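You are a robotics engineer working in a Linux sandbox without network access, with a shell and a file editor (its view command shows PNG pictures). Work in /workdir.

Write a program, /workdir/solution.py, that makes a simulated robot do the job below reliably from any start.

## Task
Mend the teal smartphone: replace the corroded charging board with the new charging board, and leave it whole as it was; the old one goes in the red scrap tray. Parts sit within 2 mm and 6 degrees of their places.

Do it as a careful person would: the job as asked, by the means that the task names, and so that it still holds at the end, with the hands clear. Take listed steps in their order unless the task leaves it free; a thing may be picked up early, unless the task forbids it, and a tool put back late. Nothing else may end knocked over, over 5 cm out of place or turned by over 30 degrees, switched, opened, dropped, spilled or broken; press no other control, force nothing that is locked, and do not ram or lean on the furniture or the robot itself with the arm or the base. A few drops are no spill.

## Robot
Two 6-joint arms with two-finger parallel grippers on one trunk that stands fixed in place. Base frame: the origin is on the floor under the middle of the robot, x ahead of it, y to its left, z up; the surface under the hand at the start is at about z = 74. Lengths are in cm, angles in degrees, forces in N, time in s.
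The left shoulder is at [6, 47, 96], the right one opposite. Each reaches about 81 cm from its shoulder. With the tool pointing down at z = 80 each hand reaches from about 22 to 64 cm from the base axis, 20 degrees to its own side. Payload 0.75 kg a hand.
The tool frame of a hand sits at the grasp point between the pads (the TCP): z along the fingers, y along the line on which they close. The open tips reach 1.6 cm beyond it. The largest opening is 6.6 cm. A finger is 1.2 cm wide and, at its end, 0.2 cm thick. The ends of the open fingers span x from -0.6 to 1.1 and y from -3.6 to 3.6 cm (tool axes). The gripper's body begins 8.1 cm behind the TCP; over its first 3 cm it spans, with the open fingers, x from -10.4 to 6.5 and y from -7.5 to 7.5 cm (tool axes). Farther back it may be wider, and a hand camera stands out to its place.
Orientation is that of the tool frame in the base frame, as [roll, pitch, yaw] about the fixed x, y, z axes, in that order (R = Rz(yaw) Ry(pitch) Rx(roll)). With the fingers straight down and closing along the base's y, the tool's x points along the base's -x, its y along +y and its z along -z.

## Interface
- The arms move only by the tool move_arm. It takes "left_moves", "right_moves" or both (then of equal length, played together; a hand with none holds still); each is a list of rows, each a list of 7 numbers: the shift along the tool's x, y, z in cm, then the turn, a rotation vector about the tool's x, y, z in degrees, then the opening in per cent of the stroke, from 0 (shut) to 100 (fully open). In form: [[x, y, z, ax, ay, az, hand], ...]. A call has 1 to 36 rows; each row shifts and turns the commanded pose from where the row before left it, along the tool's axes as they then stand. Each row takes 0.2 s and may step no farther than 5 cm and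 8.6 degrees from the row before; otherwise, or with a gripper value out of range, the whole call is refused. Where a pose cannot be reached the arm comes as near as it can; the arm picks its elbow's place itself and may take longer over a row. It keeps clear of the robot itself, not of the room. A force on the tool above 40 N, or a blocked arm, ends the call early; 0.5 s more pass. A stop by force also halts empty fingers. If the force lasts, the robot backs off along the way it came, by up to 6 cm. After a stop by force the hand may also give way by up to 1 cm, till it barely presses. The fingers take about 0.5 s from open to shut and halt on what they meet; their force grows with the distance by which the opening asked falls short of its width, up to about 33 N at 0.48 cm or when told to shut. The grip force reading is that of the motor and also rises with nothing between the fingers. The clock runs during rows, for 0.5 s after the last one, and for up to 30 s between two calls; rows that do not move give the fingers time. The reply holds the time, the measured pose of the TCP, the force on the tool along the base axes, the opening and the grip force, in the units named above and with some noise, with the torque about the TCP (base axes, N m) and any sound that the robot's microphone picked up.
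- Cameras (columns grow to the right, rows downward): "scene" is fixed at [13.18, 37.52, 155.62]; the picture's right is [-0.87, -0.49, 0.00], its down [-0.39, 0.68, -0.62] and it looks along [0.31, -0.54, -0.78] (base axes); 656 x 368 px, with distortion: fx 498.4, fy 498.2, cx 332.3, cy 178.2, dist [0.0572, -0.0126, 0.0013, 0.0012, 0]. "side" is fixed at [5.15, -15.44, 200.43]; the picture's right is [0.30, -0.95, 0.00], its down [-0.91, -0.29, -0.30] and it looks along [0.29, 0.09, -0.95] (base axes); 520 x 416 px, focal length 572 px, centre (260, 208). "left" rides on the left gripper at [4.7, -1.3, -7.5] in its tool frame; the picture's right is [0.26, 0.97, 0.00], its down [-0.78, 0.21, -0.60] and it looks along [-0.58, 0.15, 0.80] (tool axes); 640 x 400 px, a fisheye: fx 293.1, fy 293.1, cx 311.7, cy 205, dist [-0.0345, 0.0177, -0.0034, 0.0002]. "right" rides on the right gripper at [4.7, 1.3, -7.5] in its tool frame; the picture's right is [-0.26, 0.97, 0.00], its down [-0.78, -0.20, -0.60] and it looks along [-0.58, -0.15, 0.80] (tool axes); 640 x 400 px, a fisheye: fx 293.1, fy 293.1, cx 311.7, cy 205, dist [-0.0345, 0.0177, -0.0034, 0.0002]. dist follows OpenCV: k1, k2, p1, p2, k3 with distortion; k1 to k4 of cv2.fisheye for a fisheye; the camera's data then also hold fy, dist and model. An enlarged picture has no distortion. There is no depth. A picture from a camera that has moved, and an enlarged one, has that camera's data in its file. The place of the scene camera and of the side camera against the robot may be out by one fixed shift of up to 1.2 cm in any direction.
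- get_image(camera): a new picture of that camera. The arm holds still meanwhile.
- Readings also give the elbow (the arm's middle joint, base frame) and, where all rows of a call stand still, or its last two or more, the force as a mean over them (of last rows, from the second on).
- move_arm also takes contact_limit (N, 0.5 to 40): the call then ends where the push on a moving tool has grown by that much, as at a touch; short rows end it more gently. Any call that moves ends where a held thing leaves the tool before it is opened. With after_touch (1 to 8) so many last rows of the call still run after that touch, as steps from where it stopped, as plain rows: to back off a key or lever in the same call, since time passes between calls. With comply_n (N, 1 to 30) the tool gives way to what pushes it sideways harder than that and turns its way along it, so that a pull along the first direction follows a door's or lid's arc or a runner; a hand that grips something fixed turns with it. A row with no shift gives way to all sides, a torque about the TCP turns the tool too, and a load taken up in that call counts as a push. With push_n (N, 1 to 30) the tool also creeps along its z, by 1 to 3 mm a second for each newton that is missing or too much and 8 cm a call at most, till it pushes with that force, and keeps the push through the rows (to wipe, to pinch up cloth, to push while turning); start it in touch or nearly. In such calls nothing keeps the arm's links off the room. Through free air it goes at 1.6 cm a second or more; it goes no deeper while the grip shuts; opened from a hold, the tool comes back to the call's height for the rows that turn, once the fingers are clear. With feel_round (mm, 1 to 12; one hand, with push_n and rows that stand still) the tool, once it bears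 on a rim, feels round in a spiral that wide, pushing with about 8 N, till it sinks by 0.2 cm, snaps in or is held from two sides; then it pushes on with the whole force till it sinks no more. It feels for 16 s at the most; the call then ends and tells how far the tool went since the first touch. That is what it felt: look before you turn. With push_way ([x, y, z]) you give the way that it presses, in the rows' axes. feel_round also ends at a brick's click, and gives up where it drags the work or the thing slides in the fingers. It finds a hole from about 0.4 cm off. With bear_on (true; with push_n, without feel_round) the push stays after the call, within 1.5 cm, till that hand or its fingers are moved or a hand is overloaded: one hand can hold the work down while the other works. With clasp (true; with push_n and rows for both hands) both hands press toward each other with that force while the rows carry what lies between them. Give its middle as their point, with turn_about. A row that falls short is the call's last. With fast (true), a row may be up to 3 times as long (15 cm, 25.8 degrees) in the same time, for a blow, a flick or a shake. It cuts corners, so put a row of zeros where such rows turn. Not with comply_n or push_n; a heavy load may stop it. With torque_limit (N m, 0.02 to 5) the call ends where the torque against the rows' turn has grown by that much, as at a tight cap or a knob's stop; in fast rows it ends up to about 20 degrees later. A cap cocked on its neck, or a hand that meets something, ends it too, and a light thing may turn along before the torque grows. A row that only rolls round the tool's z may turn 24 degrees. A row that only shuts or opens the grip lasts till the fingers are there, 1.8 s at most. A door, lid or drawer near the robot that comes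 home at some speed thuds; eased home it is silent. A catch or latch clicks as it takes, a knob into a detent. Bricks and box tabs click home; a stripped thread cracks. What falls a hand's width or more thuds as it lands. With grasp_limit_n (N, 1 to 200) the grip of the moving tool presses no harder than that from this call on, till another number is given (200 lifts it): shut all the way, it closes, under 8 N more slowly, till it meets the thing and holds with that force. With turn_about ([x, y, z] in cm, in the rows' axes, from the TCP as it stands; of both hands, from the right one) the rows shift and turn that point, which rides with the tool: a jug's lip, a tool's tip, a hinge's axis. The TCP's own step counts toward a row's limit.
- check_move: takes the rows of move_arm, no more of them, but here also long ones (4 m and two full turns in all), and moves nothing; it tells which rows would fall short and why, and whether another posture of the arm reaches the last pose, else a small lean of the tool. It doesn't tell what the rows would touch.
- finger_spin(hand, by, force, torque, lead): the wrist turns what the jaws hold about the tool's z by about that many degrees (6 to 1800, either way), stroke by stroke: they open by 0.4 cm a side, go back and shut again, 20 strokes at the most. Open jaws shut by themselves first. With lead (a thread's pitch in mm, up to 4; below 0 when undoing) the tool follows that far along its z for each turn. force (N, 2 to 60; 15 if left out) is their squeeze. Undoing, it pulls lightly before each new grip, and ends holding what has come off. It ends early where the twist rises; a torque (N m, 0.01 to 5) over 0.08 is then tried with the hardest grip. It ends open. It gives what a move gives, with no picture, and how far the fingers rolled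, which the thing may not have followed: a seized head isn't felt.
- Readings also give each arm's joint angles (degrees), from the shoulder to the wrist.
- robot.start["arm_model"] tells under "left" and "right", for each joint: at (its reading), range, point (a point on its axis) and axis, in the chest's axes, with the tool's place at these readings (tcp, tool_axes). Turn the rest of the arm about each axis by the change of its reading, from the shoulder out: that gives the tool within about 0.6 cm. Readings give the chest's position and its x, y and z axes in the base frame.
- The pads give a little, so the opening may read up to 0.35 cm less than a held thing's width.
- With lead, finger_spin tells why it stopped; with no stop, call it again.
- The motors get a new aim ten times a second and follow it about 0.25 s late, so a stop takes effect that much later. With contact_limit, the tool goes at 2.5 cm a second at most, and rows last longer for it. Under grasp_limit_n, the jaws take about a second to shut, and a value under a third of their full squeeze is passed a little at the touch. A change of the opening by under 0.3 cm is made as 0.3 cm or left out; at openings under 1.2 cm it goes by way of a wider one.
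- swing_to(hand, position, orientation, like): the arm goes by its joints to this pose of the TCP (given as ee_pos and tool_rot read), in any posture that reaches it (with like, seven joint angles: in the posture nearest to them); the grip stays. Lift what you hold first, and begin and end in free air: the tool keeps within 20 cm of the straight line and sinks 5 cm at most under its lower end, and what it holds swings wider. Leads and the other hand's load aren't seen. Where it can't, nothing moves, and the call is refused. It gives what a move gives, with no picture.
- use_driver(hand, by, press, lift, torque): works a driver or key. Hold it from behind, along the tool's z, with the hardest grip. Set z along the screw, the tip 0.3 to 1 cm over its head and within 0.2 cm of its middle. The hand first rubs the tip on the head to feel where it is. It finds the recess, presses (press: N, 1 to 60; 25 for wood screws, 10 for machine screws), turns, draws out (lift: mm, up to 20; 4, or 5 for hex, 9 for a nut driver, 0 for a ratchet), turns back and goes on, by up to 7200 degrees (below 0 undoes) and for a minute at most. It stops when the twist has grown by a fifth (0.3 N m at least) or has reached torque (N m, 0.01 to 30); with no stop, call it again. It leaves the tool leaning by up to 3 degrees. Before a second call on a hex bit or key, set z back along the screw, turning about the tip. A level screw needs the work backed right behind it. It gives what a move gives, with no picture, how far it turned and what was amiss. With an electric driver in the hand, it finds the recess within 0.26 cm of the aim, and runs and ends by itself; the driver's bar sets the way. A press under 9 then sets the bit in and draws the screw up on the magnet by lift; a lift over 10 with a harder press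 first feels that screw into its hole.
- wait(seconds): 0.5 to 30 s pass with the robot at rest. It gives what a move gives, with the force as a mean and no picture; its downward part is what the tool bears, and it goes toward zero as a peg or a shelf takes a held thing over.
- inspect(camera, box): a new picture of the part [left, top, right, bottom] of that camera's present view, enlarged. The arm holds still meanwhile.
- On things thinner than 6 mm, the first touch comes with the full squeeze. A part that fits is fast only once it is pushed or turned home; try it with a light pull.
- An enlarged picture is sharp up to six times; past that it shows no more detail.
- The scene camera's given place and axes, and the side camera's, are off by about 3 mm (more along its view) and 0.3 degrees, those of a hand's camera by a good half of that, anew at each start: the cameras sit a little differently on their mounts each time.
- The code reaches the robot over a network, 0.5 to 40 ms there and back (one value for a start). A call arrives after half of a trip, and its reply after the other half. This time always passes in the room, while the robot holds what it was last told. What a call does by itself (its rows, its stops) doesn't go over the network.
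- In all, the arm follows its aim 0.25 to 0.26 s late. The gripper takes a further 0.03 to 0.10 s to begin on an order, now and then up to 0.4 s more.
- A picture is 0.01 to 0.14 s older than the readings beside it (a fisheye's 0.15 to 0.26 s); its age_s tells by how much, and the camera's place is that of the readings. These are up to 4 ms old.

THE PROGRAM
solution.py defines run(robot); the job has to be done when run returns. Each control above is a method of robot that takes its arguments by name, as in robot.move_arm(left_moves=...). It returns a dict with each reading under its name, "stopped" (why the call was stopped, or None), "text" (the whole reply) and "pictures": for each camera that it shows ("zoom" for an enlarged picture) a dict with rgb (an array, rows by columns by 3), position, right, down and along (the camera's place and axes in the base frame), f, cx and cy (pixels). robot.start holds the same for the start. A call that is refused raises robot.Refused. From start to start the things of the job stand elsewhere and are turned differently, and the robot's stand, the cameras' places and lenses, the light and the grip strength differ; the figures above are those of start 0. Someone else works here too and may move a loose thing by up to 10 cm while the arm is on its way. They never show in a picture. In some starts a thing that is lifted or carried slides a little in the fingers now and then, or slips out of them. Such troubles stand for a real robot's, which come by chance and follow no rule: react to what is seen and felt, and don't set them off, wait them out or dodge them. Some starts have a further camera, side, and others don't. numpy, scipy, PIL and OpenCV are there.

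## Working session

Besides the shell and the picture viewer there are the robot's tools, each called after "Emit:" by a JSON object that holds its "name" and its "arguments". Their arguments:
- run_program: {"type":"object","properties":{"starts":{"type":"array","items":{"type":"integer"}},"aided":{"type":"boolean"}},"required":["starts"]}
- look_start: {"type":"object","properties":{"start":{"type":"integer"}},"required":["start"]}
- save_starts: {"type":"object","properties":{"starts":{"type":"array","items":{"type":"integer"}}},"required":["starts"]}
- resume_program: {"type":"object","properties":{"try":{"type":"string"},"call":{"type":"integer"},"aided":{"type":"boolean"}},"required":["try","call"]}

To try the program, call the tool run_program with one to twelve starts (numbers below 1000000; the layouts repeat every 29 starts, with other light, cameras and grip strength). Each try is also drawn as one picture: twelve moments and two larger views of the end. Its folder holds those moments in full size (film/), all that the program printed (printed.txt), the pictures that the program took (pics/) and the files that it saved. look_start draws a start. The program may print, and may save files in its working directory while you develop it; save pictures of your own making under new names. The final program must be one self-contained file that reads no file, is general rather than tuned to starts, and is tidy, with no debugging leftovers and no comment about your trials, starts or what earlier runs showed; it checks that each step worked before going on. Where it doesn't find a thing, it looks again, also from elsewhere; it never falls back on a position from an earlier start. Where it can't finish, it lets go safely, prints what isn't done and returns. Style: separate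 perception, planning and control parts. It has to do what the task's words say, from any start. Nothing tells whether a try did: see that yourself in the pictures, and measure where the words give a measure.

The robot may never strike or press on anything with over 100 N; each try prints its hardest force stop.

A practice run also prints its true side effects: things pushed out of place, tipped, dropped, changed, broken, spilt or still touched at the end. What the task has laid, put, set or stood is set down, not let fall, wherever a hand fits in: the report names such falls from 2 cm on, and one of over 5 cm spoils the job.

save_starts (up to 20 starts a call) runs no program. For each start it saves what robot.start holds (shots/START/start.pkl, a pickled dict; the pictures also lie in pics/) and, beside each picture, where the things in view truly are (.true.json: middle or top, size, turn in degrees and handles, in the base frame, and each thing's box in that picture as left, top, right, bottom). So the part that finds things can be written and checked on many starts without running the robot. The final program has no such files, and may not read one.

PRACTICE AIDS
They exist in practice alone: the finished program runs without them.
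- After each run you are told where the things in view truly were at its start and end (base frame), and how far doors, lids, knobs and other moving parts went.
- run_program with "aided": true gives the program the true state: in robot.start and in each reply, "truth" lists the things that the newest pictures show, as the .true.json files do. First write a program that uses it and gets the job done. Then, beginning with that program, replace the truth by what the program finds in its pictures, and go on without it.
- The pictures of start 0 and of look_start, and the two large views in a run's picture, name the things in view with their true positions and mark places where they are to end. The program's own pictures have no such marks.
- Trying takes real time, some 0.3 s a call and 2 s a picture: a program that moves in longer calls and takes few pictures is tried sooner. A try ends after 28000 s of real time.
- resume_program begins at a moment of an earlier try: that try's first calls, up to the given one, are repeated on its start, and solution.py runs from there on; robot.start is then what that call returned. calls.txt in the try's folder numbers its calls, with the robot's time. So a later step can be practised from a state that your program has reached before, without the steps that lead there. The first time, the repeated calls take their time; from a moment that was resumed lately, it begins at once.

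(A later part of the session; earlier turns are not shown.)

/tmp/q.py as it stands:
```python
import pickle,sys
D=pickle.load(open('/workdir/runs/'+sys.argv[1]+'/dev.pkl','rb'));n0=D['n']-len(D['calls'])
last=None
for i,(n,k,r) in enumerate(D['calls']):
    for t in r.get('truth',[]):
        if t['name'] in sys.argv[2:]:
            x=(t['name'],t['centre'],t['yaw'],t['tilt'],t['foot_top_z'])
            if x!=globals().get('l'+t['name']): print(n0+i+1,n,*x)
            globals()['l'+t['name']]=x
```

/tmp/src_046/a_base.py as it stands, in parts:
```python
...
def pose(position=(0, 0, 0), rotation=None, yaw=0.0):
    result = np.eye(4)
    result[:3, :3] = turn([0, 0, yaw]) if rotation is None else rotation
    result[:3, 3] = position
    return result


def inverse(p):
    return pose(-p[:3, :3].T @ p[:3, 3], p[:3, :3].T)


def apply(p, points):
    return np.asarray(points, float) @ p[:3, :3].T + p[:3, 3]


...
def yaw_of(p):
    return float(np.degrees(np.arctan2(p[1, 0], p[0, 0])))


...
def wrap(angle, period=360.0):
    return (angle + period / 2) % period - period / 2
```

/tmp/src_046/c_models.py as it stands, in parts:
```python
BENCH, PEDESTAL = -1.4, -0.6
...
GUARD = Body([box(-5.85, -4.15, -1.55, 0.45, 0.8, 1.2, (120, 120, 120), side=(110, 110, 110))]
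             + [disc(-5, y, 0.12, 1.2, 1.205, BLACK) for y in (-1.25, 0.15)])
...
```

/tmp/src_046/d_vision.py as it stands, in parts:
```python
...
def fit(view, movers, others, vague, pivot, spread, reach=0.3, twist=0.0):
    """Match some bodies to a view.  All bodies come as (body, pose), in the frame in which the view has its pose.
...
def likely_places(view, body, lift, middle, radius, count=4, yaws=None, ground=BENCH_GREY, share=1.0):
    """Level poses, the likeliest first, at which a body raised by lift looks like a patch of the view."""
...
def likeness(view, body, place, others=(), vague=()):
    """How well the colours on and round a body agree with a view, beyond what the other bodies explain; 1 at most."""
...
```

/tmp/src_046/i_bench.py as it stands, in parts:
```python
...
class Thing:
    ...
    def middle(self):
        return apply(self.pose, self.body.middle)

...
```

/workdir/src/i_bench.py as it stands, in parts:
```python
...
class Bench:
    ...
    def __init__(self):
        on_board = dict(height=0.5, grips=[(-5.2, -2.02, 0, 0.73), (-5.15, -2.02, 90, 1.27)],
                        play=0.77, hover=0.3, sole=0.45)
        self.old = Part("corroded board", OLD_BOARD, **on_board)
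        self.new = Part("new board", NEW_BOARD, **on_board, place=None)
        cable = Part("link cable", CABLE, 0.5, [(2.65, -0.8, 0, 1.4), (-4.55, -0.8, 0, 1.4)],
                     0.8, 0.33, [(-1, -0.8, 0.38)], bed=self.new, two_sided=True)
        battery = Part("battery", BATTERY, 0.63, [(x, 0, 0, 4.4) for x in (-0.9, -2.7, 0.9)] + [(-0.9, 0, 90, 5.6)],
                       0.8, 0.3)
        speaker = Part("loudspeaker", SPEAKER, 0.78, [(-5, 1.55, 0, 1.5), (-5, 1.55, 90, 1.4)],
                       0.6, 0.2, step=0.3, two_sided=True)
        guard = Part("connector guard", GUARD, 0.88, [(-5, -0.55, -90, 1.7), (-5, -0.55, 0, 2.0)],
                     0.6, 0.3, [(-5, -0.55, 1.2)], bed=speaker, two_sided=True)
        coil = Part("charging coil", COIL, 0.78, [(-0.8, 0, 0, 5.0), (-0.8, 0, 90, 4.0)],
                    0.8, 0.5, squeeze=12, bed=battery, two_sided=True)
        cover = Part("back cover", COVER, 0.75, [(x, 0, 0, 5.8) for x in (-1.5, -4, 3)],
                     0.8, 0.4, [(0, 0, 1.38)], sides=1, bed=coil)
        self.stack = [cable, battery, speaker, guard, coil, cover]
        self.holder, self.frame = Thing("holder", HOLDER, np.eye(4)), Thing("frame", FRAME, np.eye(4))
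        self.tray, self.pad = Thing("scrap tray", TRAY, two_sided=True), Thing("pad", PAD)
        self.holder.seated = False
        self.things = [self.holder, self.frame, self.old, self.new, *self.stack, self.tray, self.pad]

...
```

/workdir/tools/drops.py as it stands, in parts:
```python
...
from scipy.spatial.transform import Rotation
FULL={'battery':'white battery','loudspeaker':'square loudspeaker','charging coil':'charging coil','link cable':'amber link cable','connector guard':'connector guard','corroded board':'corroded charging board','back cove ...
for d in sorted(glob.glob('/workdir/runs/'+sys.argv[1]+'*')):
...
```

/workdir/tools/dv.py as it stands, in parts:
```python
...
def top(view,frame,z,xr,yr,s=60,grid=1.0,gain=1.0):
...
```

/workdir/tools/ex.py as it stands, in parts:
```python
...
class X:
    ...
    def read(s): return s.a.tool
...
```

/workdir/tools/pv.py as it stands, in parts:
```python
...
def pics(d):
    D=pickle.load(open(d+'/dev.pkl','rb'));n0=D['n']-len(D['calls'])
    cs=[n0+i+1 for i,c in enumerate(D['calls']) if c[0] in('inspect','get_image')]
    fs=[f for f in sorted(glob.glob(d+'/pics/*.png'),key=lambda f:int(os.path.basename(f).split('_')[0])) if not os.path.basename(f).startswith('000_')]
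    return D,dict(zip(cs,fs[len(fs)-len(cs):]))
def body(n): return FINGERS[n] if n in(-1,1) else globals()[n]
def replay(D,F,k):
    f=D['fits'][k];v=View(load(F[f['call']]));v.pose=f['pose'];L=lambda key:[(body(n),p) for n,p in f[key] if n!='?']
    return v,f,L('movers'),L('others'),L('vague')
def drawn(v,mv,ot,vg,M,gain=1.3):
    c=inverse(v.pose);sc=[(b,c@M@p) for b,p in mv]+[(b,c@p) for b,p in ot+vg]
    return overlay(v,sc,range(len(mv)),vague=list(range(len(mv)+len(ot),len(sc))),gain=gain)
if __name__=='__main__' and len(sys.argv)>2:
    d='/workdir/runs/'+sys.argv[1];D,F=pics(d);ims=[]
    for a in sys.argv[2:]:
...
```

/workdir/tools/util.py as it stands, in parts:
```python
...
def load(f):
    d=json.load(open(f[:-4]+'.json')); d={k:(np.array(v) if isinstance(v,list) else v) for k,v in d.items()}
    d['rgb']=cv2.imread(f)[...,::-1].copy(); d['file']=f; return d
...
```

View /workdir/view/a.png

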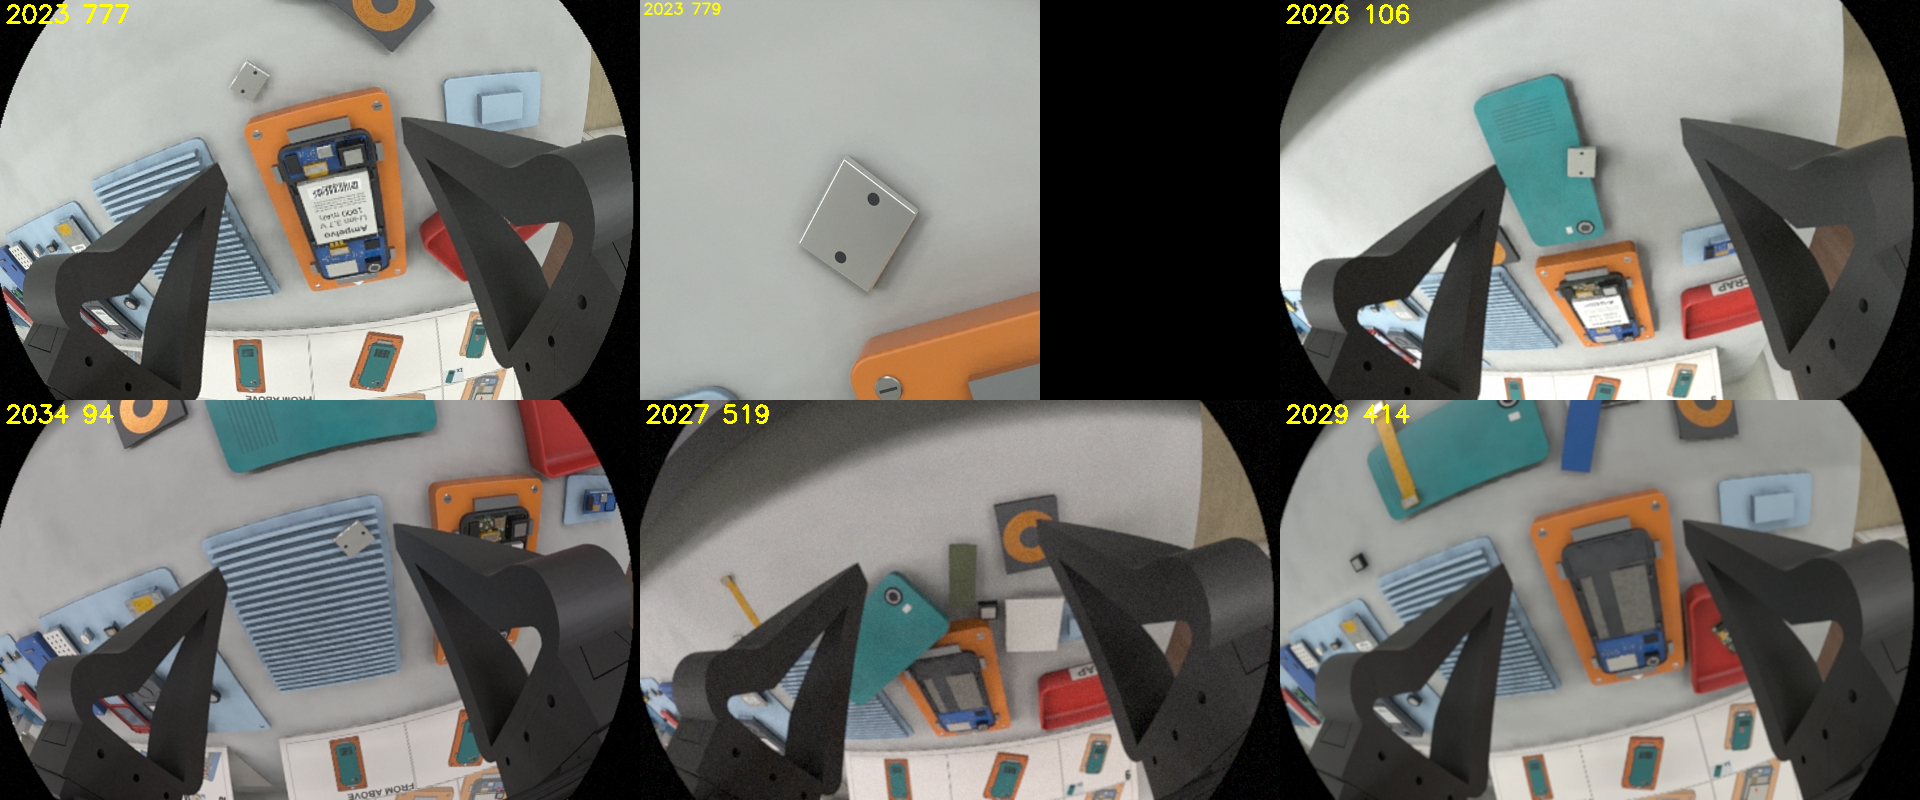

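```bash
cd /workdir && cat tools/dv.py; du -sh runs | cut -f1; ls runs/039_start160/pics | wc -l; cat > /tmp/st.py <<'E'
import sys;args=sys.argv[1:];sys.argv=sys.argv[:1]
exec(open('/workdir/tools/pv.py').read())
import re
TN={'BATTERY':'white battery','SPEAKER':'square loudspeaker','COIL':'charging coil','CABLE':'amber link cable','GUARD':'connector guard','OLD_BOARD':'corroded charging board','NEW_BOARD':'new charging board','COVER':'teal back cover'}
rows=[]
for pat in args[1:]:
  for d in sorted(glob.glob('/workdir/runs/'+pat)):
    try: D,F=pics(d)
    except Exception as e: continue
    if D['origin'] is None: continue
    n0=D['n']-len(D['calls']);T={};cur={}
    for i,(n,k,r) in enumerate(D['calls']):
        for t in r.get('truth',[]): cur[t['name']]=t
        T[n0+i+1]=dict(cur)
    for k,f in enumerate(D['fits']):
        if len(f['movers'])!=1 or f['movers'][0][0] not in TN: continue
        nm=f['movers'][0][0];b=body(nm)
        kind='watch' if abs(f['reach']-0.4)<1e-6 and f['twist']==5 else 'locate' if f['twist'] in(12*0.4,12*1.2) else None
        if not kind or f['call'] not in F or TN[nm] not in T[f['call']]: continue
        v,f,mv,ot,vg=replay(D,F,k);p0=mv[0][1];p=f['motion']@p0;t=T[f['call']][TN[nm]]
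        c=np.array(t['centre'])-D['origin']
        def err(p): return np.linalg.norm((apply(p,b.middle)-c)[:2]),abs(wrap(yaw_of(p)-t['yaw']-90,180))
        rows.append((d[14:],k,f['call'],nm,kind,f['support'],f['count'],likeness(v,b,p,ot,vg),likeness(v,b,p0,ot,vg),*err(p),*err(p0),apply(p,b.middle)[2]-b.middle[2]))
pickle.dump(rows,open(args[0],'wb'))
E
(python3 /tmp/st.py /tmp/st1.pkl '046_*' '042_*' & python3 /tmp/st.py /tmp/st2.pkl '041_*' '039_*' '038_*'; wait) 2>&1 | tail -5
```

```text
import sys,glob,os,json,pickle
sys.path.insert(0,'/workdir/tools')
from util import load,last,mont
for f in sorted(glob.glob('/workdir/src/[a-y]_*.py')): exec(compile(open(f).read(),f,'exec'))
np.set_printoptions(precision=3,suppress=True,linewidth=200)
def overlay(view,scene,targets,vague=(),gain=1.0,scale=1.0):
    im=(255*(view.rgb[...,::-1]/255.)**(1/gain)).astype(np.uint8).copy()
    if scale!=1: im=cv2.resize(im,None,fx=scale,fy=scale,interpolation=cv2.INTER_CUBIC)
    e=Edges(view,scene,targets,np.eye(4),0.05,limit=4000,vague=vague)
    if e.count:
        pl,s=e.nearest(np.zeros(e.count),1.0)
        for p,a,b in zip(e.pixels,pl,s):
            cv2.circle(im,tuple(int(round(x)) for x in ((p+0.5)*scale-0.5)*16),16,(0,255,0) if abs(a)<1.5 and b>0.3 else (0,0,255),-1,cv2.LINE_AA,4)
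    return im
def top(view,frame,z,xr,yr,s=60,grid=1.0,gain=1.0):
    xs=np.arange(xr[0],xr[1],1/s);ys=np.arange(yr[1],yr[0],-1/s)
    X,Y=np.meshgrid(xs,ys);P=np.stack([X,Y,np.full_like(X,z)],-1)
    u=view.project(apply(frame,P)).astype(np.float32)
    im=cv2.remap(view.rgb,u[...,0],u[...,1],cv2.INTER_CUBIC)[...,::-1].copy()
    if gain!=1: im=(255*(im/255.)**(1/gain)).astype(np.uint8)
    if grid:
        o=im.copy()
        gx=np.arange(np.ceil(xr[0]/grid)*grid,xr[1],grid);gy=np.arange(np.ceil(yr[0]/grid)*grid,yr[1],grid)
        for x in gx: k=int(round((x-xr[0])*s)); cv2.line(o,(k,0),(k,im.shape[0]),(0,255,255),1)
        for y in gy: k=int(round((yr[1]-y)*s)); cv2.line(o,(0,k),(im.shape[1],k),(0,255,255),1)
        im=cv2.addWeighted(im,0.75,o,0.25,0)
        for x in gx: cv2.putText(im,f'{x:.3g}' if abs(x)>1e-6 else '0',(int(round((x-xr[0])*s))+1,10),0,0.38,(0,255,255))
        for y in gy: cv2.putText(im,f'{y:.3g}' if abs(y)>1e-6 else '0',(0,int(round((yr[1]-y)*s))-2),0,0.38,(0,255,255))
    return im
def mount0(side):
    s=1 if side=='right' else -1
    R=np.c_[[-0.2555*s,0.9668,0],[-0.776,-0.205*s,-0.5965],[-0.5765,-0.1525*s,0.8026]]
    return pose([4.7,1.3*s,-7.5],Rotation.from_matrix(R).as_matrix())
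def fing(mount,gap): return [(FINGERS[s],inverse(mount)@pose([0,s*gap/2,0])) for s in(-1,1)]
def resample(body,like,spacing):
    out=[np.zeros((0,3))]
    for s,t in zip(body.solids,like.solids):
        for (a,b),(c,d) in zip(s.edges,t.edges):
            n=max(1,int(np.linalg.norm(d-c)/spacing)); out.append(a+np.outer((np.arange(n)+0.5)/n,b-a))
    return np.concatenate(out)
class Lite:
    def __init__(s,solids): s.solids=solids
def adjust(build,P,sig,groups,windows=(4,3,2,1.5,1.2,1.0),spacing=0.1,verbose=True,pose_spread=(1,1,1,5,5,5)):
    """build(P)->dict name->solids.  groups: dicts views, frame, movers [(name,pose)], others, vague, (spread,prior)"""
    P=dict(P);P0=dict(P);names=[n for n in P if sig.get(n,sig.get('*',0))>0];n=len(names)
    for g in groups: g.setdefault('prior',g['frame'].copy())
    for w in windows:
        B={k:Body(v,spacing) for k,v in build(P).items()}
        D={k:np.zeros((len(b.points),3,n)) for k,b in B.items()}
        for i,nm in enumerate(names):
            Q=dict(P);Q[nm]+=1e-3
            for k,v in build(Q).items(): D[k][:,:,i]=(resample(Lite(v),B[k],spacing)-B[k].points)*1e3
        N=n+6*len(groups);H=np.zeros((N,N));b=np.zeros(N);tot=fnd=0;rs=[]
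        for i,nm in enumerate(names): k=1/sig.get(nm,sig.get('*'))**2;H[i,i]+=k;b[i]+=k*(P0[nm]-P[nm])
        for gi,g in enumerate(groups):
            ix=np.r_[np.arange(n),n+6*gi+np.arange(6)];k=1/np.array(g.get('spread',pose_spread),float)**2
            H[ix[n:],ix[n:]]+=k;b[ix[n:]]-=k*step_of(inverse(g['prior'])@g['frame'])
            for vi,v in enumerate(g['views']):
                mv=g['movers'][vi] if isinstance(g['movers'],dict) else g['movers']
                vague=g.get('vague',[]);scene=[(B[m],g['frame']@p) for m,p in mv]+g.get('others',[])+vague
                e=Edges(v,scene,range(len(mv)),g['frame'],3*w/v.focal[0]*12,limit=2500,vague=list(range(len(scene)-len(vague),len(scene))))
                if e.count<5: continue
                sh,J=e.jacobian(g['frame']);pl,st=e.nearest(sh,w);r=pl-sh
                dP=np.concatenate([np.einsum('ij,njk->nik',p[:3,:3],D[m]) for m,p in mv])[e.index]
                A=np.c_[np.einsum('ni,nik->nk',J[:,:3],dP),J];wt=st*np.exp(-0.5*(r/w)**2)*(st>0.2)/(3*w)**2
                H[np.ix_(ix,ix)]+=A.T@(A*wt[:,None]);b[ix]+=A.T@(wt*r);tot+=e.count;ok=(abs(r)<1.5)&(st>0.3);fnd+=ok.sum();rs.append(r[ok])
        d=np.linalg.solve(H,b)
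        for i,nm in enumerate(names): P[nm]+=d[i]
        for gi,g in enumerate(groups): g['frame']=g['frame']@nudge(d[n+6*gi:n+6*gi+6])
    sd=np.sqrt(np.diag(np.linalg.inv(H)))
    if verbose:
        print('support',round(fnd/tot,3),tot,'rms',np.concatenate(rs).std().round(3))
        print('; '.join(f'{nm} {P[nm]:.3f}({sd[i]*1000:.0f})' for i,nm in enumerate(names)))
    return P
def shots(d):
    st,log=pickle.load(open(d+'/log.pkl','rb'))
    fs=sorted(glob.glob(d+'/pics/*zoom.png'));n=sum(1 for l in log if l[0]=='inspect');fs=fs[len(fs)-n:];out=[];k=0
    for i,(nm,a,r) in enumerate(log):
        if nm=='inspect':
            o=dict(file=fs[k],truth={t['name']:t for t in r.get('truth',[])},cam=a['camera']);k+=1
            if i+1<len(log) and log[i+1][0]=='note': o.update(log[i+1][1])
            out.append(o)
    return out
19G
0ls: cannot access 'runs/039_start160/pics': No such file or directory
```

```bash
cd /workdir && df -h /workdir | tail -1; cat > /tmp/sa.py <<'E'
import pickle,numpy as np
R=pickle.load(open('/tmp/st1.pkl','rb'))+pickle.load(open('/tmp/st2.pkl','rb'))
for kind in('watch','locate'):
  for nm in sorted({r[3] for r in R}):
    rs=[r for r in R if r[3]==nm and r[4]==kind]
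    if not rs: continue
    good=[r for r in rs if r[9]<0.3 and r[10]<6];bad=[r for r in rs if r not in good]
    q=lambda k:np.percentile([r[k] for r in good],[0,3,50]).round(2)
    print(kind,nm,len(good),'sup',q(5),'like',q(7),'dz',np.percentile([r[13] for r in good],[0,100]).round(2),'| bad',len(bad),[(r[0][-4:],round(r[5],2),round(r[7],2),round(r[9],1),round(r[13],1)) for r in sorted(bad,key=lambda r:-r[7])[:5]])
E
python3 /tmp/sa.py | sed 's/np.float64//g'
```

```text
/dev/vda        252G   21G   61G  26% /
watch BATTERY 67 sup [0.5  0.6  0.92] like [0.34 0.4  0.59] dz [-0.01  0.91] | bad 9 [('2028', 0.35, 0.3, (0.9), (0.0)), ('2028', 0.73, -0.64, (5.5), (-0.4)), ('2028', 0.66, -0.68, (5.5), (-0.5)), ('2028', 0.66, -0.68, (5.5), (-0.4)), ('2028', 0.6, -0.7, (5.6), (-0.4))]
watch CABLE 2 sup [0.95 0.95 0.96] like [0.78 0.78 0.79] dz [0.16 0.17] | bad 0 []
watch COIL 65 sup [0.87 0.95 0.99] like [0.51 0.56 0.58] dz [-0.89  0.21] | bad 0 []
watch COVER 11 sup [0.56 0.57 0.82] like [0.28 0.3  0.66] dz [-0.57  0.18] | bad 0 []
watch GUARD 1 sup [1. 1. 1.] like [0.71 0.71 0.71] dz [-0.77 -0.77] | bad 0 []
watch NEW_BOARD 1 sup [0.86 0.86 0.86] like [0.73 0.73 0.73] dz [0.04 0.04] | bad 0 []
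watch OLD_BOARD 53 sup [0.77 0.78 0.85] like [0.07 0.45 0.51] dz [0.01 0.06] | bad 0 []
watch SPEAKER 63 sup [0.35 0.44 0.79] like [0.45 0.45 0.64] dz [0.   0.29] | bad 1 [('2027', 0.41, -0.32, (1.0), (-0.0))]
locate BATTERY 118 sup [0.48 0.66 0.94] like [0.39 0.48 0.56] dz [-0.03  0.85] | bad 21 [('2024', 0.52, 0.39, (0.5), (0.2)), ('2024', 0.52, 0.39, (0.5), (0.2)), ('2028', 0.46, -0.16, (1.2), (0.1)), ('2028', 0.55, -0.19, (1.0), (-0.4)), ('2028', 0.68, -0.62, (5.5), (-0.5))]
locate CABLE 105 sup [0.63 0.72 0.83] like [0.69 0.7  0.73] dz [0.   0.27] | bad 0 []
locate COIL 104 sup [0.8  0.88 0.98] like [0.57 0.58 0.62] dz [-0.86  0.23] | bad 0 []
locate COVER 77 sup [0.42 0.58 0.85] like [0.59 0.63 0.67] dz [-0.58  0.28] | bad 0 []
locate GUARD 96 sup [0.87 0.92 0.99] like [0.53 0.56 0.67] dz [-0.92  0.  ] | bad 0 []
locate NEW_BOARD 100 sup [0.72 0.74 0.81] like [0.62 0.65 0.7 ] dz [0.02 0.14] | bad 0 []
locate SPEAKER 126 sup [0.45 0.54 0.76] like [0.57 0.59 0.7 ] dz [0.  0.2] | bad 0 []
```

```bash
cd /workdir && cat > /tmp/q4.py <<'E'
import sys;sys.argv=sys.argv[:1]
exec(open('/workdir/tools/pv.py').read())
D,F=pics('/workdir/runs/046_start2023')
ks=[k for k,f in enumerate(D['fits']) if f['call']==779]
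f=D['fits'][ks[0]]
for n,p in f['others']+f['vague']: print(n,apply(p,body(n).middle).round(1),round(yaw_of(p)))
for k in ks:
    v,f,mv,ot,vg=replay(D,F,k);p=f['motion']@mv[0][1]
    print(k,apply(mv[0][1],GUARD.middle),apply(p,GUARD.middle),round(yaw_of(p)),f['support'],f['count'],likeness(v,GUARD,p,ot,vg))
E
python3 /tmp/q4.py; grep -n "TROUBLE\|=====" runs/046_start2023/out.txt | cut -c1-100 | head -32; python3 - <<'E'
import json,glob
for s in range(0,29,2):
    T={}
    for f in glob.glob(f'/workdir/shots/{s}/pics/*.true.json'):
        d=json.load(open(f))
        for t in (d if isinstance(d,list) else d.get('things',[])): T[t['name']]=t
    if s==0: print(list(T))
    o=T['teal back cover']['centre']
    print(s,[(n,[round(a-b,1) for a,b in zip(T[n]['centre'][:2],o)]) for n in T if n in('grey chassis','red scrap tray','display module')])
E
```

```text
HOLDER [ 0.   0.  -0.5] 0
FRAME [-0.   0.   0.6] 0
OLD_BOARD [ 5.8 13.5 -0.8] 29
NEW_BOARD [-5.   0.   0.5] 0
CABLE [-1.  -0.8  0.6] 0
BATTERY [-0.9  0.   0.7] 0
SPEAKER [-5.   1.6  0.8] 0
COIL [-13.5   5.1  -0.8] -51
COVER [-17.2  -0.2  -1. ] 0
TRAY [ 5.2 12.4 -0.3] -57
PAD [-5.8 12.6 -0.8] 0
-1 [-8.6 -4.8 11.9] -180
1 [-8.7  4.8 12. ] -180
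745 [-10.226  -2.965  -0.651] [-10.182  -2.955  -0.635] -3 0.4489795918367347 49 0.3875424035144933
746 [-10.104  -2.797  -0.762] [-10.435  -2.608  -0.697] 82 0.38181818181818183 55 0.16439758228056836
747 [-10.104  -2.797  -0.762] [-10.435  -2.608  -0.697] -98 0.38181818181818183 55 0.16442091553980556
748 [-10.008  -2.957  -0.755] [-10.18   -2.976  -0.698] 179 0.3877551020408163 49 0.3603379307353494
749 [-10.104  -2.797  -0.762] [-10.435  -2.608  -0.697] 82 0.38181818181818183 55 0.16439758228056836
750 [-10.104  -2.797  -0.762] [-10.435  -2.608  -0.697] -98 0.38181818181818183 55 0.16442091553980556
751 [-10.008  -2.957  -0.755] [-10.18   -2.976  -0.698] 179 0.3877551020408163 49 0.3603379307353494
752 [-5.007 -0.53   1.004] [-5.007 -0.53   1.004] 0 0.0 0 0.0
753 [-7.198 -1.563  0.641] [-7.28  -1.566  0.628] 15 0.0 64 -1.4160136248655444
1:===== 0 look over the bench call 0 real 0 cpu 0
13:===== 1 take out the back cover call 16 real 102 cpu 24
26:===== 2 take out the charging coil call 47 real 161 cpu 25
35:75 TROUBLE INJECTED slip of the charging coil
38:===== 3 take out the connector guard call 82 real 221 cpu 31
51:===== 4 take out the loudspeaker call 113 real 276 cpu 32
64:===== 5 take out the battery call 141 real 319 cpu 33
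77:===== 6 take out the link cable call 178 real 381 cpu 35
92:===== 7 put the corroded board in the scrap tray call 213 real 441 cpu 37
101:233 TROUBLE INJECTED slip of the corroded board
126:309 TROUBLE the fingers do not come down beside the corroded board
147:373 TROUBLE the fingers do not come down beside the corroded board
166:===== 8 fit the new board call 432 real 909 cpu 96
189:===== 9 fit the link cable call 489 real 1009 cpu 100
210:===== 10 fit the battery call 542 real 1097 cpu 103
226:===== 11 fit the loudspeaker call 582 real 1161 cpu 106
235:604 TROUBLE INJECTED slip of the loudspeaker
255:660 TROUBLE the loudspeaker did not drop into its seat
258:664 TROUBLE the loudspeaker is not where it was
265:685 TROUBLE the loudspeaker is not where it was
289:===== 12 fit the connector guard call 751 real 1531 cpu 155
298:772 TROUBLE INJECTED slip of the connector guard
306:824 TROUBLE the connector guard is not to be seen
312:871 TROUBLE the connector guard is not to be seen
322:926 TROUBLE the connector guard is not to be seen
328:973 TROUBLE the connector guard is not to be seen
333:1018 TROUBLE the connector guard is not to be seen
342:1071 TROUBLE the connector guard is not to be seen
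['new charging board', 'smartphone frame', 'teal back cover', 'scrap', 'display module', 'red scrap tray', 'earpiece capsule', 'white torch lamp', 'round loudspeaker', 'rubber keypad', 'grey chassis', 'front housing', 'smartphone leaflet']
0 [('display module', [-3.3, -26.7]), ('red scrap tray', [-14.2, -2.5]), ('grey chassis', [9.2, -34.5])]
2 [('display module', [-3.3, -26.7]), ('red scrap tray', [4.7, 14.0]), ('grey chassis', [9.2, -34.5])]
4 [('display module', [-3.3, -26.7]), ('red scrap tray', [-13.7, 9.4]), ('grey chassis', [9.2, -34.5])]
6 [('display module', [-3.3, -26.7]), ('red scrap tray', [4.7, 14.0]), ('grey chassis', [9.2, -34.5])]
8 [('display module', [-3.3, -26.7]), ('grey chassis', [9.2, -34.5]), ('red scrap tray', [4.7, 14.0])]
10 [('red scrap tray', [4.7, 14.0]), ('display module', [-3.3, -26.7]), ('grey chassis', [9.2, -34.5])]
12 [('display module', [-3.3, -26.7]), ('red scrap tray', [4.7, 14.0])]
14 [('display module', [-3.3, -26.7]), ('red scrap tray', [4.7, 14.0]), ('grey chassis', [9.2, -34.5])]
16 [('red scrap tray', [4.7, 14.0]), ('display module', [-3.3, -26.7])]
18 [('red scrap tray', [5.9, 11.9]), ('display module', [-3.3, -26.7]), ('grey chassis', [9.2, -34.5])]
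20 [('display module', [-3.3, -26.7]), ('red scrap tray', [3.4, 11.9]), ('grey chassis', [9.2, -34.5])]
22 [('display module', [-3.3, -26.7]), ('red scrap tray', [3.8, 12.4]), ('grey chassis', [9.2, -34.5])]
24 [('display module', [-3.3, -26.7]), ('red scrap tray', [4.7, 14.0]), ('grey chassis', [9.2, -34.5])]
26 [('red scrap tray', [4.7, 14.0]), ('display module', [-3.3, -26.7]), ('grey chassis', [9.2, -34.5])]
28 [('red scrap tray', [5.8, 9.5]), ('display module', [-3.3, -26.7])]
```

```bash
cd /workdir && python3 /tmp/q.py 046_start2023 "connector guard" "teal back cover" | tail -5; cat > /tmp/q4.py <<'E'
import sys;sys.argv=sys.argv[:1]
exec(open('/workdir/tools/pv.py').read())
D,F=pics('/workdir/runs/046_start2023')
for k in (745,[k for k,f in enumerate(D['fits']) if f['call']==777][-1]):
  v,f,mv,ot,vg=replay(D,F,k)
  for share in(1.0,0.15):
    for p in likely_places(v,GUARD,BENCH-0.8,np.array([-10.2,-3]),1.5,count=4,share=share):
        r=fit(v,[(GUARD,p)],[],vg,p@pose(GUARD.middle),[.5,.5,.3,2,2,6],0.5,6)
        print(share,apply(p,GUARD.middle),yaw_of(p).__round__(),r.support,r.count,likeness(v,GUARD,r.motion@p,[],vg),yaw_of(r.motion@p))
E
python3 /tmp/q4.py
```

```text
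767 move_arm connector guard [31.1, -16.4, 74.6] 2.0 0 [74.5, 74.8]
768 move_arm connector guard [31.1, -16.5, 75.2] 2.0 0 [75.0, 75.4]
769 move_arm connector guard [31.2, -16.5, 77.8] 2.0 0 [77.6, 77.9]
770 move_arm connector guard [38.2, -12.8, 77.8] -52.0 2 [77.6, 78.0]
771 move_arm connector guard [38.3, -12.8, 74.2] -52.0 0 [74.0, 74.4]
1.0 [-10.183  -2.902  -1.198] 80 0.625 40 0.5118097007095966 81.40631364136551
1.0 [-10.183  -2.902  -1.198] -100 0.625 40 0.5118095423912333 -98.59368812849071
1.0 [-10.     -3.1    -1.198] 180 0.5 40 0.5100424593564065 179.961196776805
1.0 [-10.     -3.1    -1.198] 0 0.5 40 0.5100435054194383 -0.03880692597270918
0.15 [-10.183  -2.902  -1.198] 80 0.625 40 0.5118097007095966 81.40631364136551
0.15 [-10.183  -2.902  -1.198] -100 0.625 40 0.5118095423912333 -98.59368812849071
0.15 [-10.     -3.1    -1.198] 180 0.5 40 0.5100424593564065 179.961196776805
0.15 [-10.     -3.1    -1.198] 0 0.5 40 0.5100435054194383 -0.03880692597270918
1.0 [-10.     -3.1    -1.198] 180 0.725 40 0.49600890772668993 179.0355964860753
1.0 [-10.     -3.1    -1.198] 0 0.725 40 0.49600890772954853 -0.9644037169500554
1.0 [-10.183  -2.902  -1.198] 80 0.625 40 0.4681025532398257 79.87868588798513
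1.0 [-10.183  -2.902  -1.198] -100 0.625 40 0.46810255459545375 -100.12131441718718
0.15 [-10.     -3.1    -1.198] 180 0.725 40 0.49600890772668993 179.0355964860753
0.15 [-10.     -3.1    -1.198] 0 0.725 40 0.49600890772954853 -0.9644037169500554
0.15 [-10.183  -2.902  -1.198] 80 0.625 40 0.4681025532398257 79.87868588798513
0.15 [-10.183  -2.902  -1.198] -100 0.625 40 0.46810255459545375 -100.12131441718718
```

```bash
cd /workdir && cat > /tmp/q4.py <<'E'
import sys;sys.argv=sys.argv[:1]
exec(open('/workdir/tools/pv.py').read())
D,F=pics('/workdir/runs/046_start2023')
v,f,mv,ot,vg=replay(D,F,745)
a=top(v,inverse(v.pose),-1.1,(-14,-7),(-7,0),s=70)
p=pose([-10.5,-3.3,-1.2],yaw=38)@pose(-GUARD.middle)
for R in (1.5,2.5):
  for p in likely_places(v,GUARD,BENCH-0.8,np.array([-10.2,-3]),R,count=6): print(R,apply(p,GUARD.middle),round(yaw_of(p)))
b=drawn(v,[(GUARD,p)],[],vg,np.eye(4));b=cv2.resize(b,(a.shape[0],a.shape[0]))
cv2.imwrite('/workdir/view/a.png',np.concatenate([a,b],1))
E
python3 /tmp/q4.py
```

```text
1.5 [-10.183  -2.902  -1.198] 80
1.5 [-10.183  -2.902  -1.198] -100
1.5 [-10.     -3.1    -1.198] 180
1.5 [-10.     -3.1    -1.198] 0
1.5 [-10.583  -2.679  -1.198] -40
1.5 [-10.583  -2.679  -1.198] 140
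2.5 [-10.183  -2.902  -1.198] -100
2.5 [-10.183  -2.902  -1.198] 80
2.5 [-10.     -3.1    -1.198] 180
2.5 [-10.     -3.1    -1.198] 0
2.5 [-10.583  -2.679  -1.198] -40
2.5 [-10.583  -2.679  -1.198] 140
```

View /workdir/view/a.png

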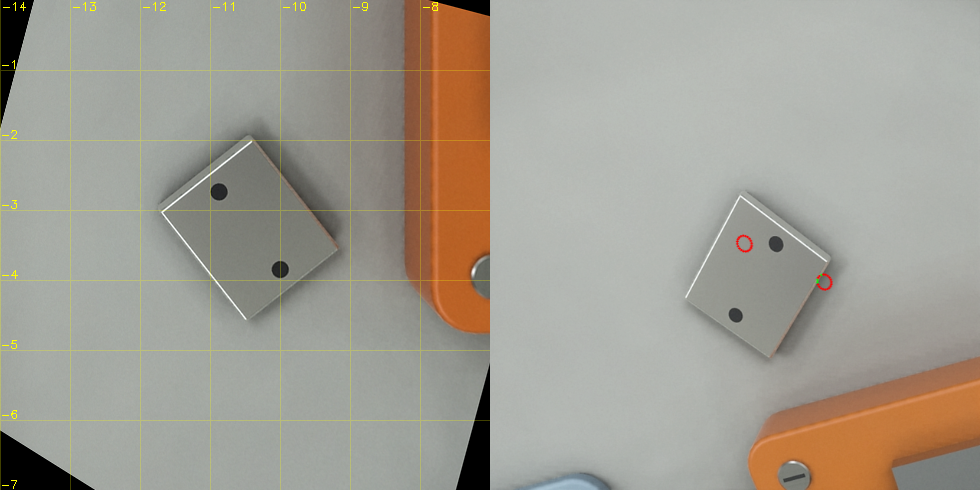

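```bash
cd /workdir && cat > /tmp/q4.py <<'E'
import sys;sys.argv=sys.argv[:1]
exec(open('/workdir/tools/pv.py').read())
ims=[]
for run,c,z in(('046_start2034',94,-0.3),('046_start2034',94,-1.1)):
    D,F=pics('/workdir/runs/'+run);c=min(F,key=lambda k:abs(k-c))
    v,f,mv,ot,vg=replay(D,F,[k for k,f in enumerate(D['fits']) if f['call']==c][-1])
    print(v.pose[:3,3])
    ims.append(top(v,inverse(v.pose),z,(-11,11),(-22,-4),s=40))
cv2.imwrite('/workdir/view/a.png',np.concatenate(ims,1))
E
python3 /tmp/q4.py; cat src/b_solid.py
```

```text
[-13.713 -10.516  16.482]
[-13.713 -10.516  16.482]
# ----------------------------------------------------------------------------- shapes

class Solid:
    """A convex solid with the edges by which it can be found.  Glossy sides turn grey when seen at a slant."""

    def __init__(self, corners, colour, edges=(), side=None, gloss=0.0):
        planes = ConvexHull(corners).equations
        self.planes = planes[np.unique(planes.round(5), axis=0, return_index=True)[1]]
        self.corners = np.asarray(corners, float)
        self.colour = np.array(colour, float)
        self.side = 0.7 * self.colour if side is None else np.array(side, float)
        self.edges, self.gloss = list(edges), gloss


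def prism(outline, z0, z1, colour, sharp=True, **options):
    low = np.c_[outline, np.full(len(outline), z0)]
    top = np.c_[outline, np.full(len(outline), z1)]
    rings = [top, low] if z1 - z0 > 0.08 else [top]
    edges = [(ring[i - 1], ring[i]) for ring in rings for i in range(len(ring))]
    return Solid(np.r_[low, top], colour, edges if sharp else (), **options)


def rounded(x0, x1, y0, y1, radius):
    corners = np.array([(x1, y1), (x0, y1), (x0, y0), (x1, y0)], float)
    if not radius:
        return corners
    signs = np.array([(1, 1), (-1, 1), (-1, -1), (1, -1)])
    return np.array([c - radius * s + radius * np.array([np.cos(a), np.sin(a)])
                     for k, (c, s) in enumerate(zip(corners, signs))
                     for a in np.radians(90 * k + np.arange(0, 91, 22.5))])


def box(x0, x1, y0, y1, z0, z1, colour, radius=0.0, **options):
    return prism(rounded(x0, x1, y0, y1, radius), z0, z1, colour, **options)


def wall(length, width, radius, thickness, z0, z1, colour, **options):
    """A closed wall with rounded corners about the origin, as a list of solids."""
    outer, inner = (rounded(d - length / 2, length / 2 - d, d - width / 2, width / 2 - d, radius - d)
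                    for d in (0, thickness))
    pieces = [prism(np.array([outer[i - 1], outer[i], inner[i], inner[i - 1]]), z0, z1, colour, **options)
              for i in range(len(outer))]
    for piece in pieces:
        piece.edges = piece.edges[1::2]
    return pieces


def disc(x, y, radius, z0, z1, colour, **options):
    angles = np.radians(np.arange(0, 360, 18))
    return prism(np.c_[x + radius * np.cos(angles), y + radius * np.sin(angles)], z0, z1, colour, **options)


class Body:
    """A rigid thing made of solids."""

    def __init__(self, solids, spacing=0.1):
        self.solids = solids
        self.corners = np.concatenate([s.corners for s in solids])
        self.low, self.high = self.corners.min(0), self.corners.max(0)
        self.middle = (self.low + self.high) / 2
        self.middles = np.array([(s.corners.min(0) + s.corners.max(0)) / 2 for s in solids])
        self.radii = np.array([np.linalg.norm(s.corners - m, axis=1).max() for s, m in zip(solids, self.middles)])
        points, tangents = [np.zeros((0, 3))], [np.zeros((0, 3))]
        for solid in solids:
            for a, b in solid.edges:
                length = np.linalg.norm(b - a)
                count = max(1, int(length / spacing))
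                points.append(a + np.outer((np.arange(count) + 0.5) / count, b - a))
                tangents.append(np.tile((b - a) / length, (count, 1)))
        self.points, self.tangents = np.concatenate(points), np.concatenate(tangents)

    def cast(self, origin, rays):
        """How far each unit ray goes till it meets the body, and the colour there."""
        depth, colour = np.full(len(rays), np.inf), np.zeros((len(rays), 3))
        offsets = self.middles - origin
        near = (offsets ** 2).sum(1)[:, None] - (offsets @ rays.T) ** 2 < self.radii[:, None] ** 2
        for solid, candidates in zip(self.solids, near):
            index = np.flatnonzero(candidates)
            if not len(index):
                continue
            rate = rays[index] @ solid.planes[:, :3].T
            reach = -(solid.planes[:, :3] @ origin + solid.planes[:, 3]) / np.where(rate == 0, 1e-12, rate)
            entries = np.where(rate < 0, reach, -np.inf)
            enter, leave = entries.max(1), np.where(rate >= 0, reach, np.inf).min(1)
            hit = (enter < leave) & (enter > 0) & (enter < depth[index])
            face = entries[hit].argmax(1)
            side = solid.side + solid.gloss * (1 + rate[hit, face, None]) ** 2 * (125 - solid.side)
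            depth[index[hit]] = enter[hit]
            colour[index[hit]] = np.where(solid.planes[face, 2:3] > 0.5, solid.colour, side)
        return depth, colour
```

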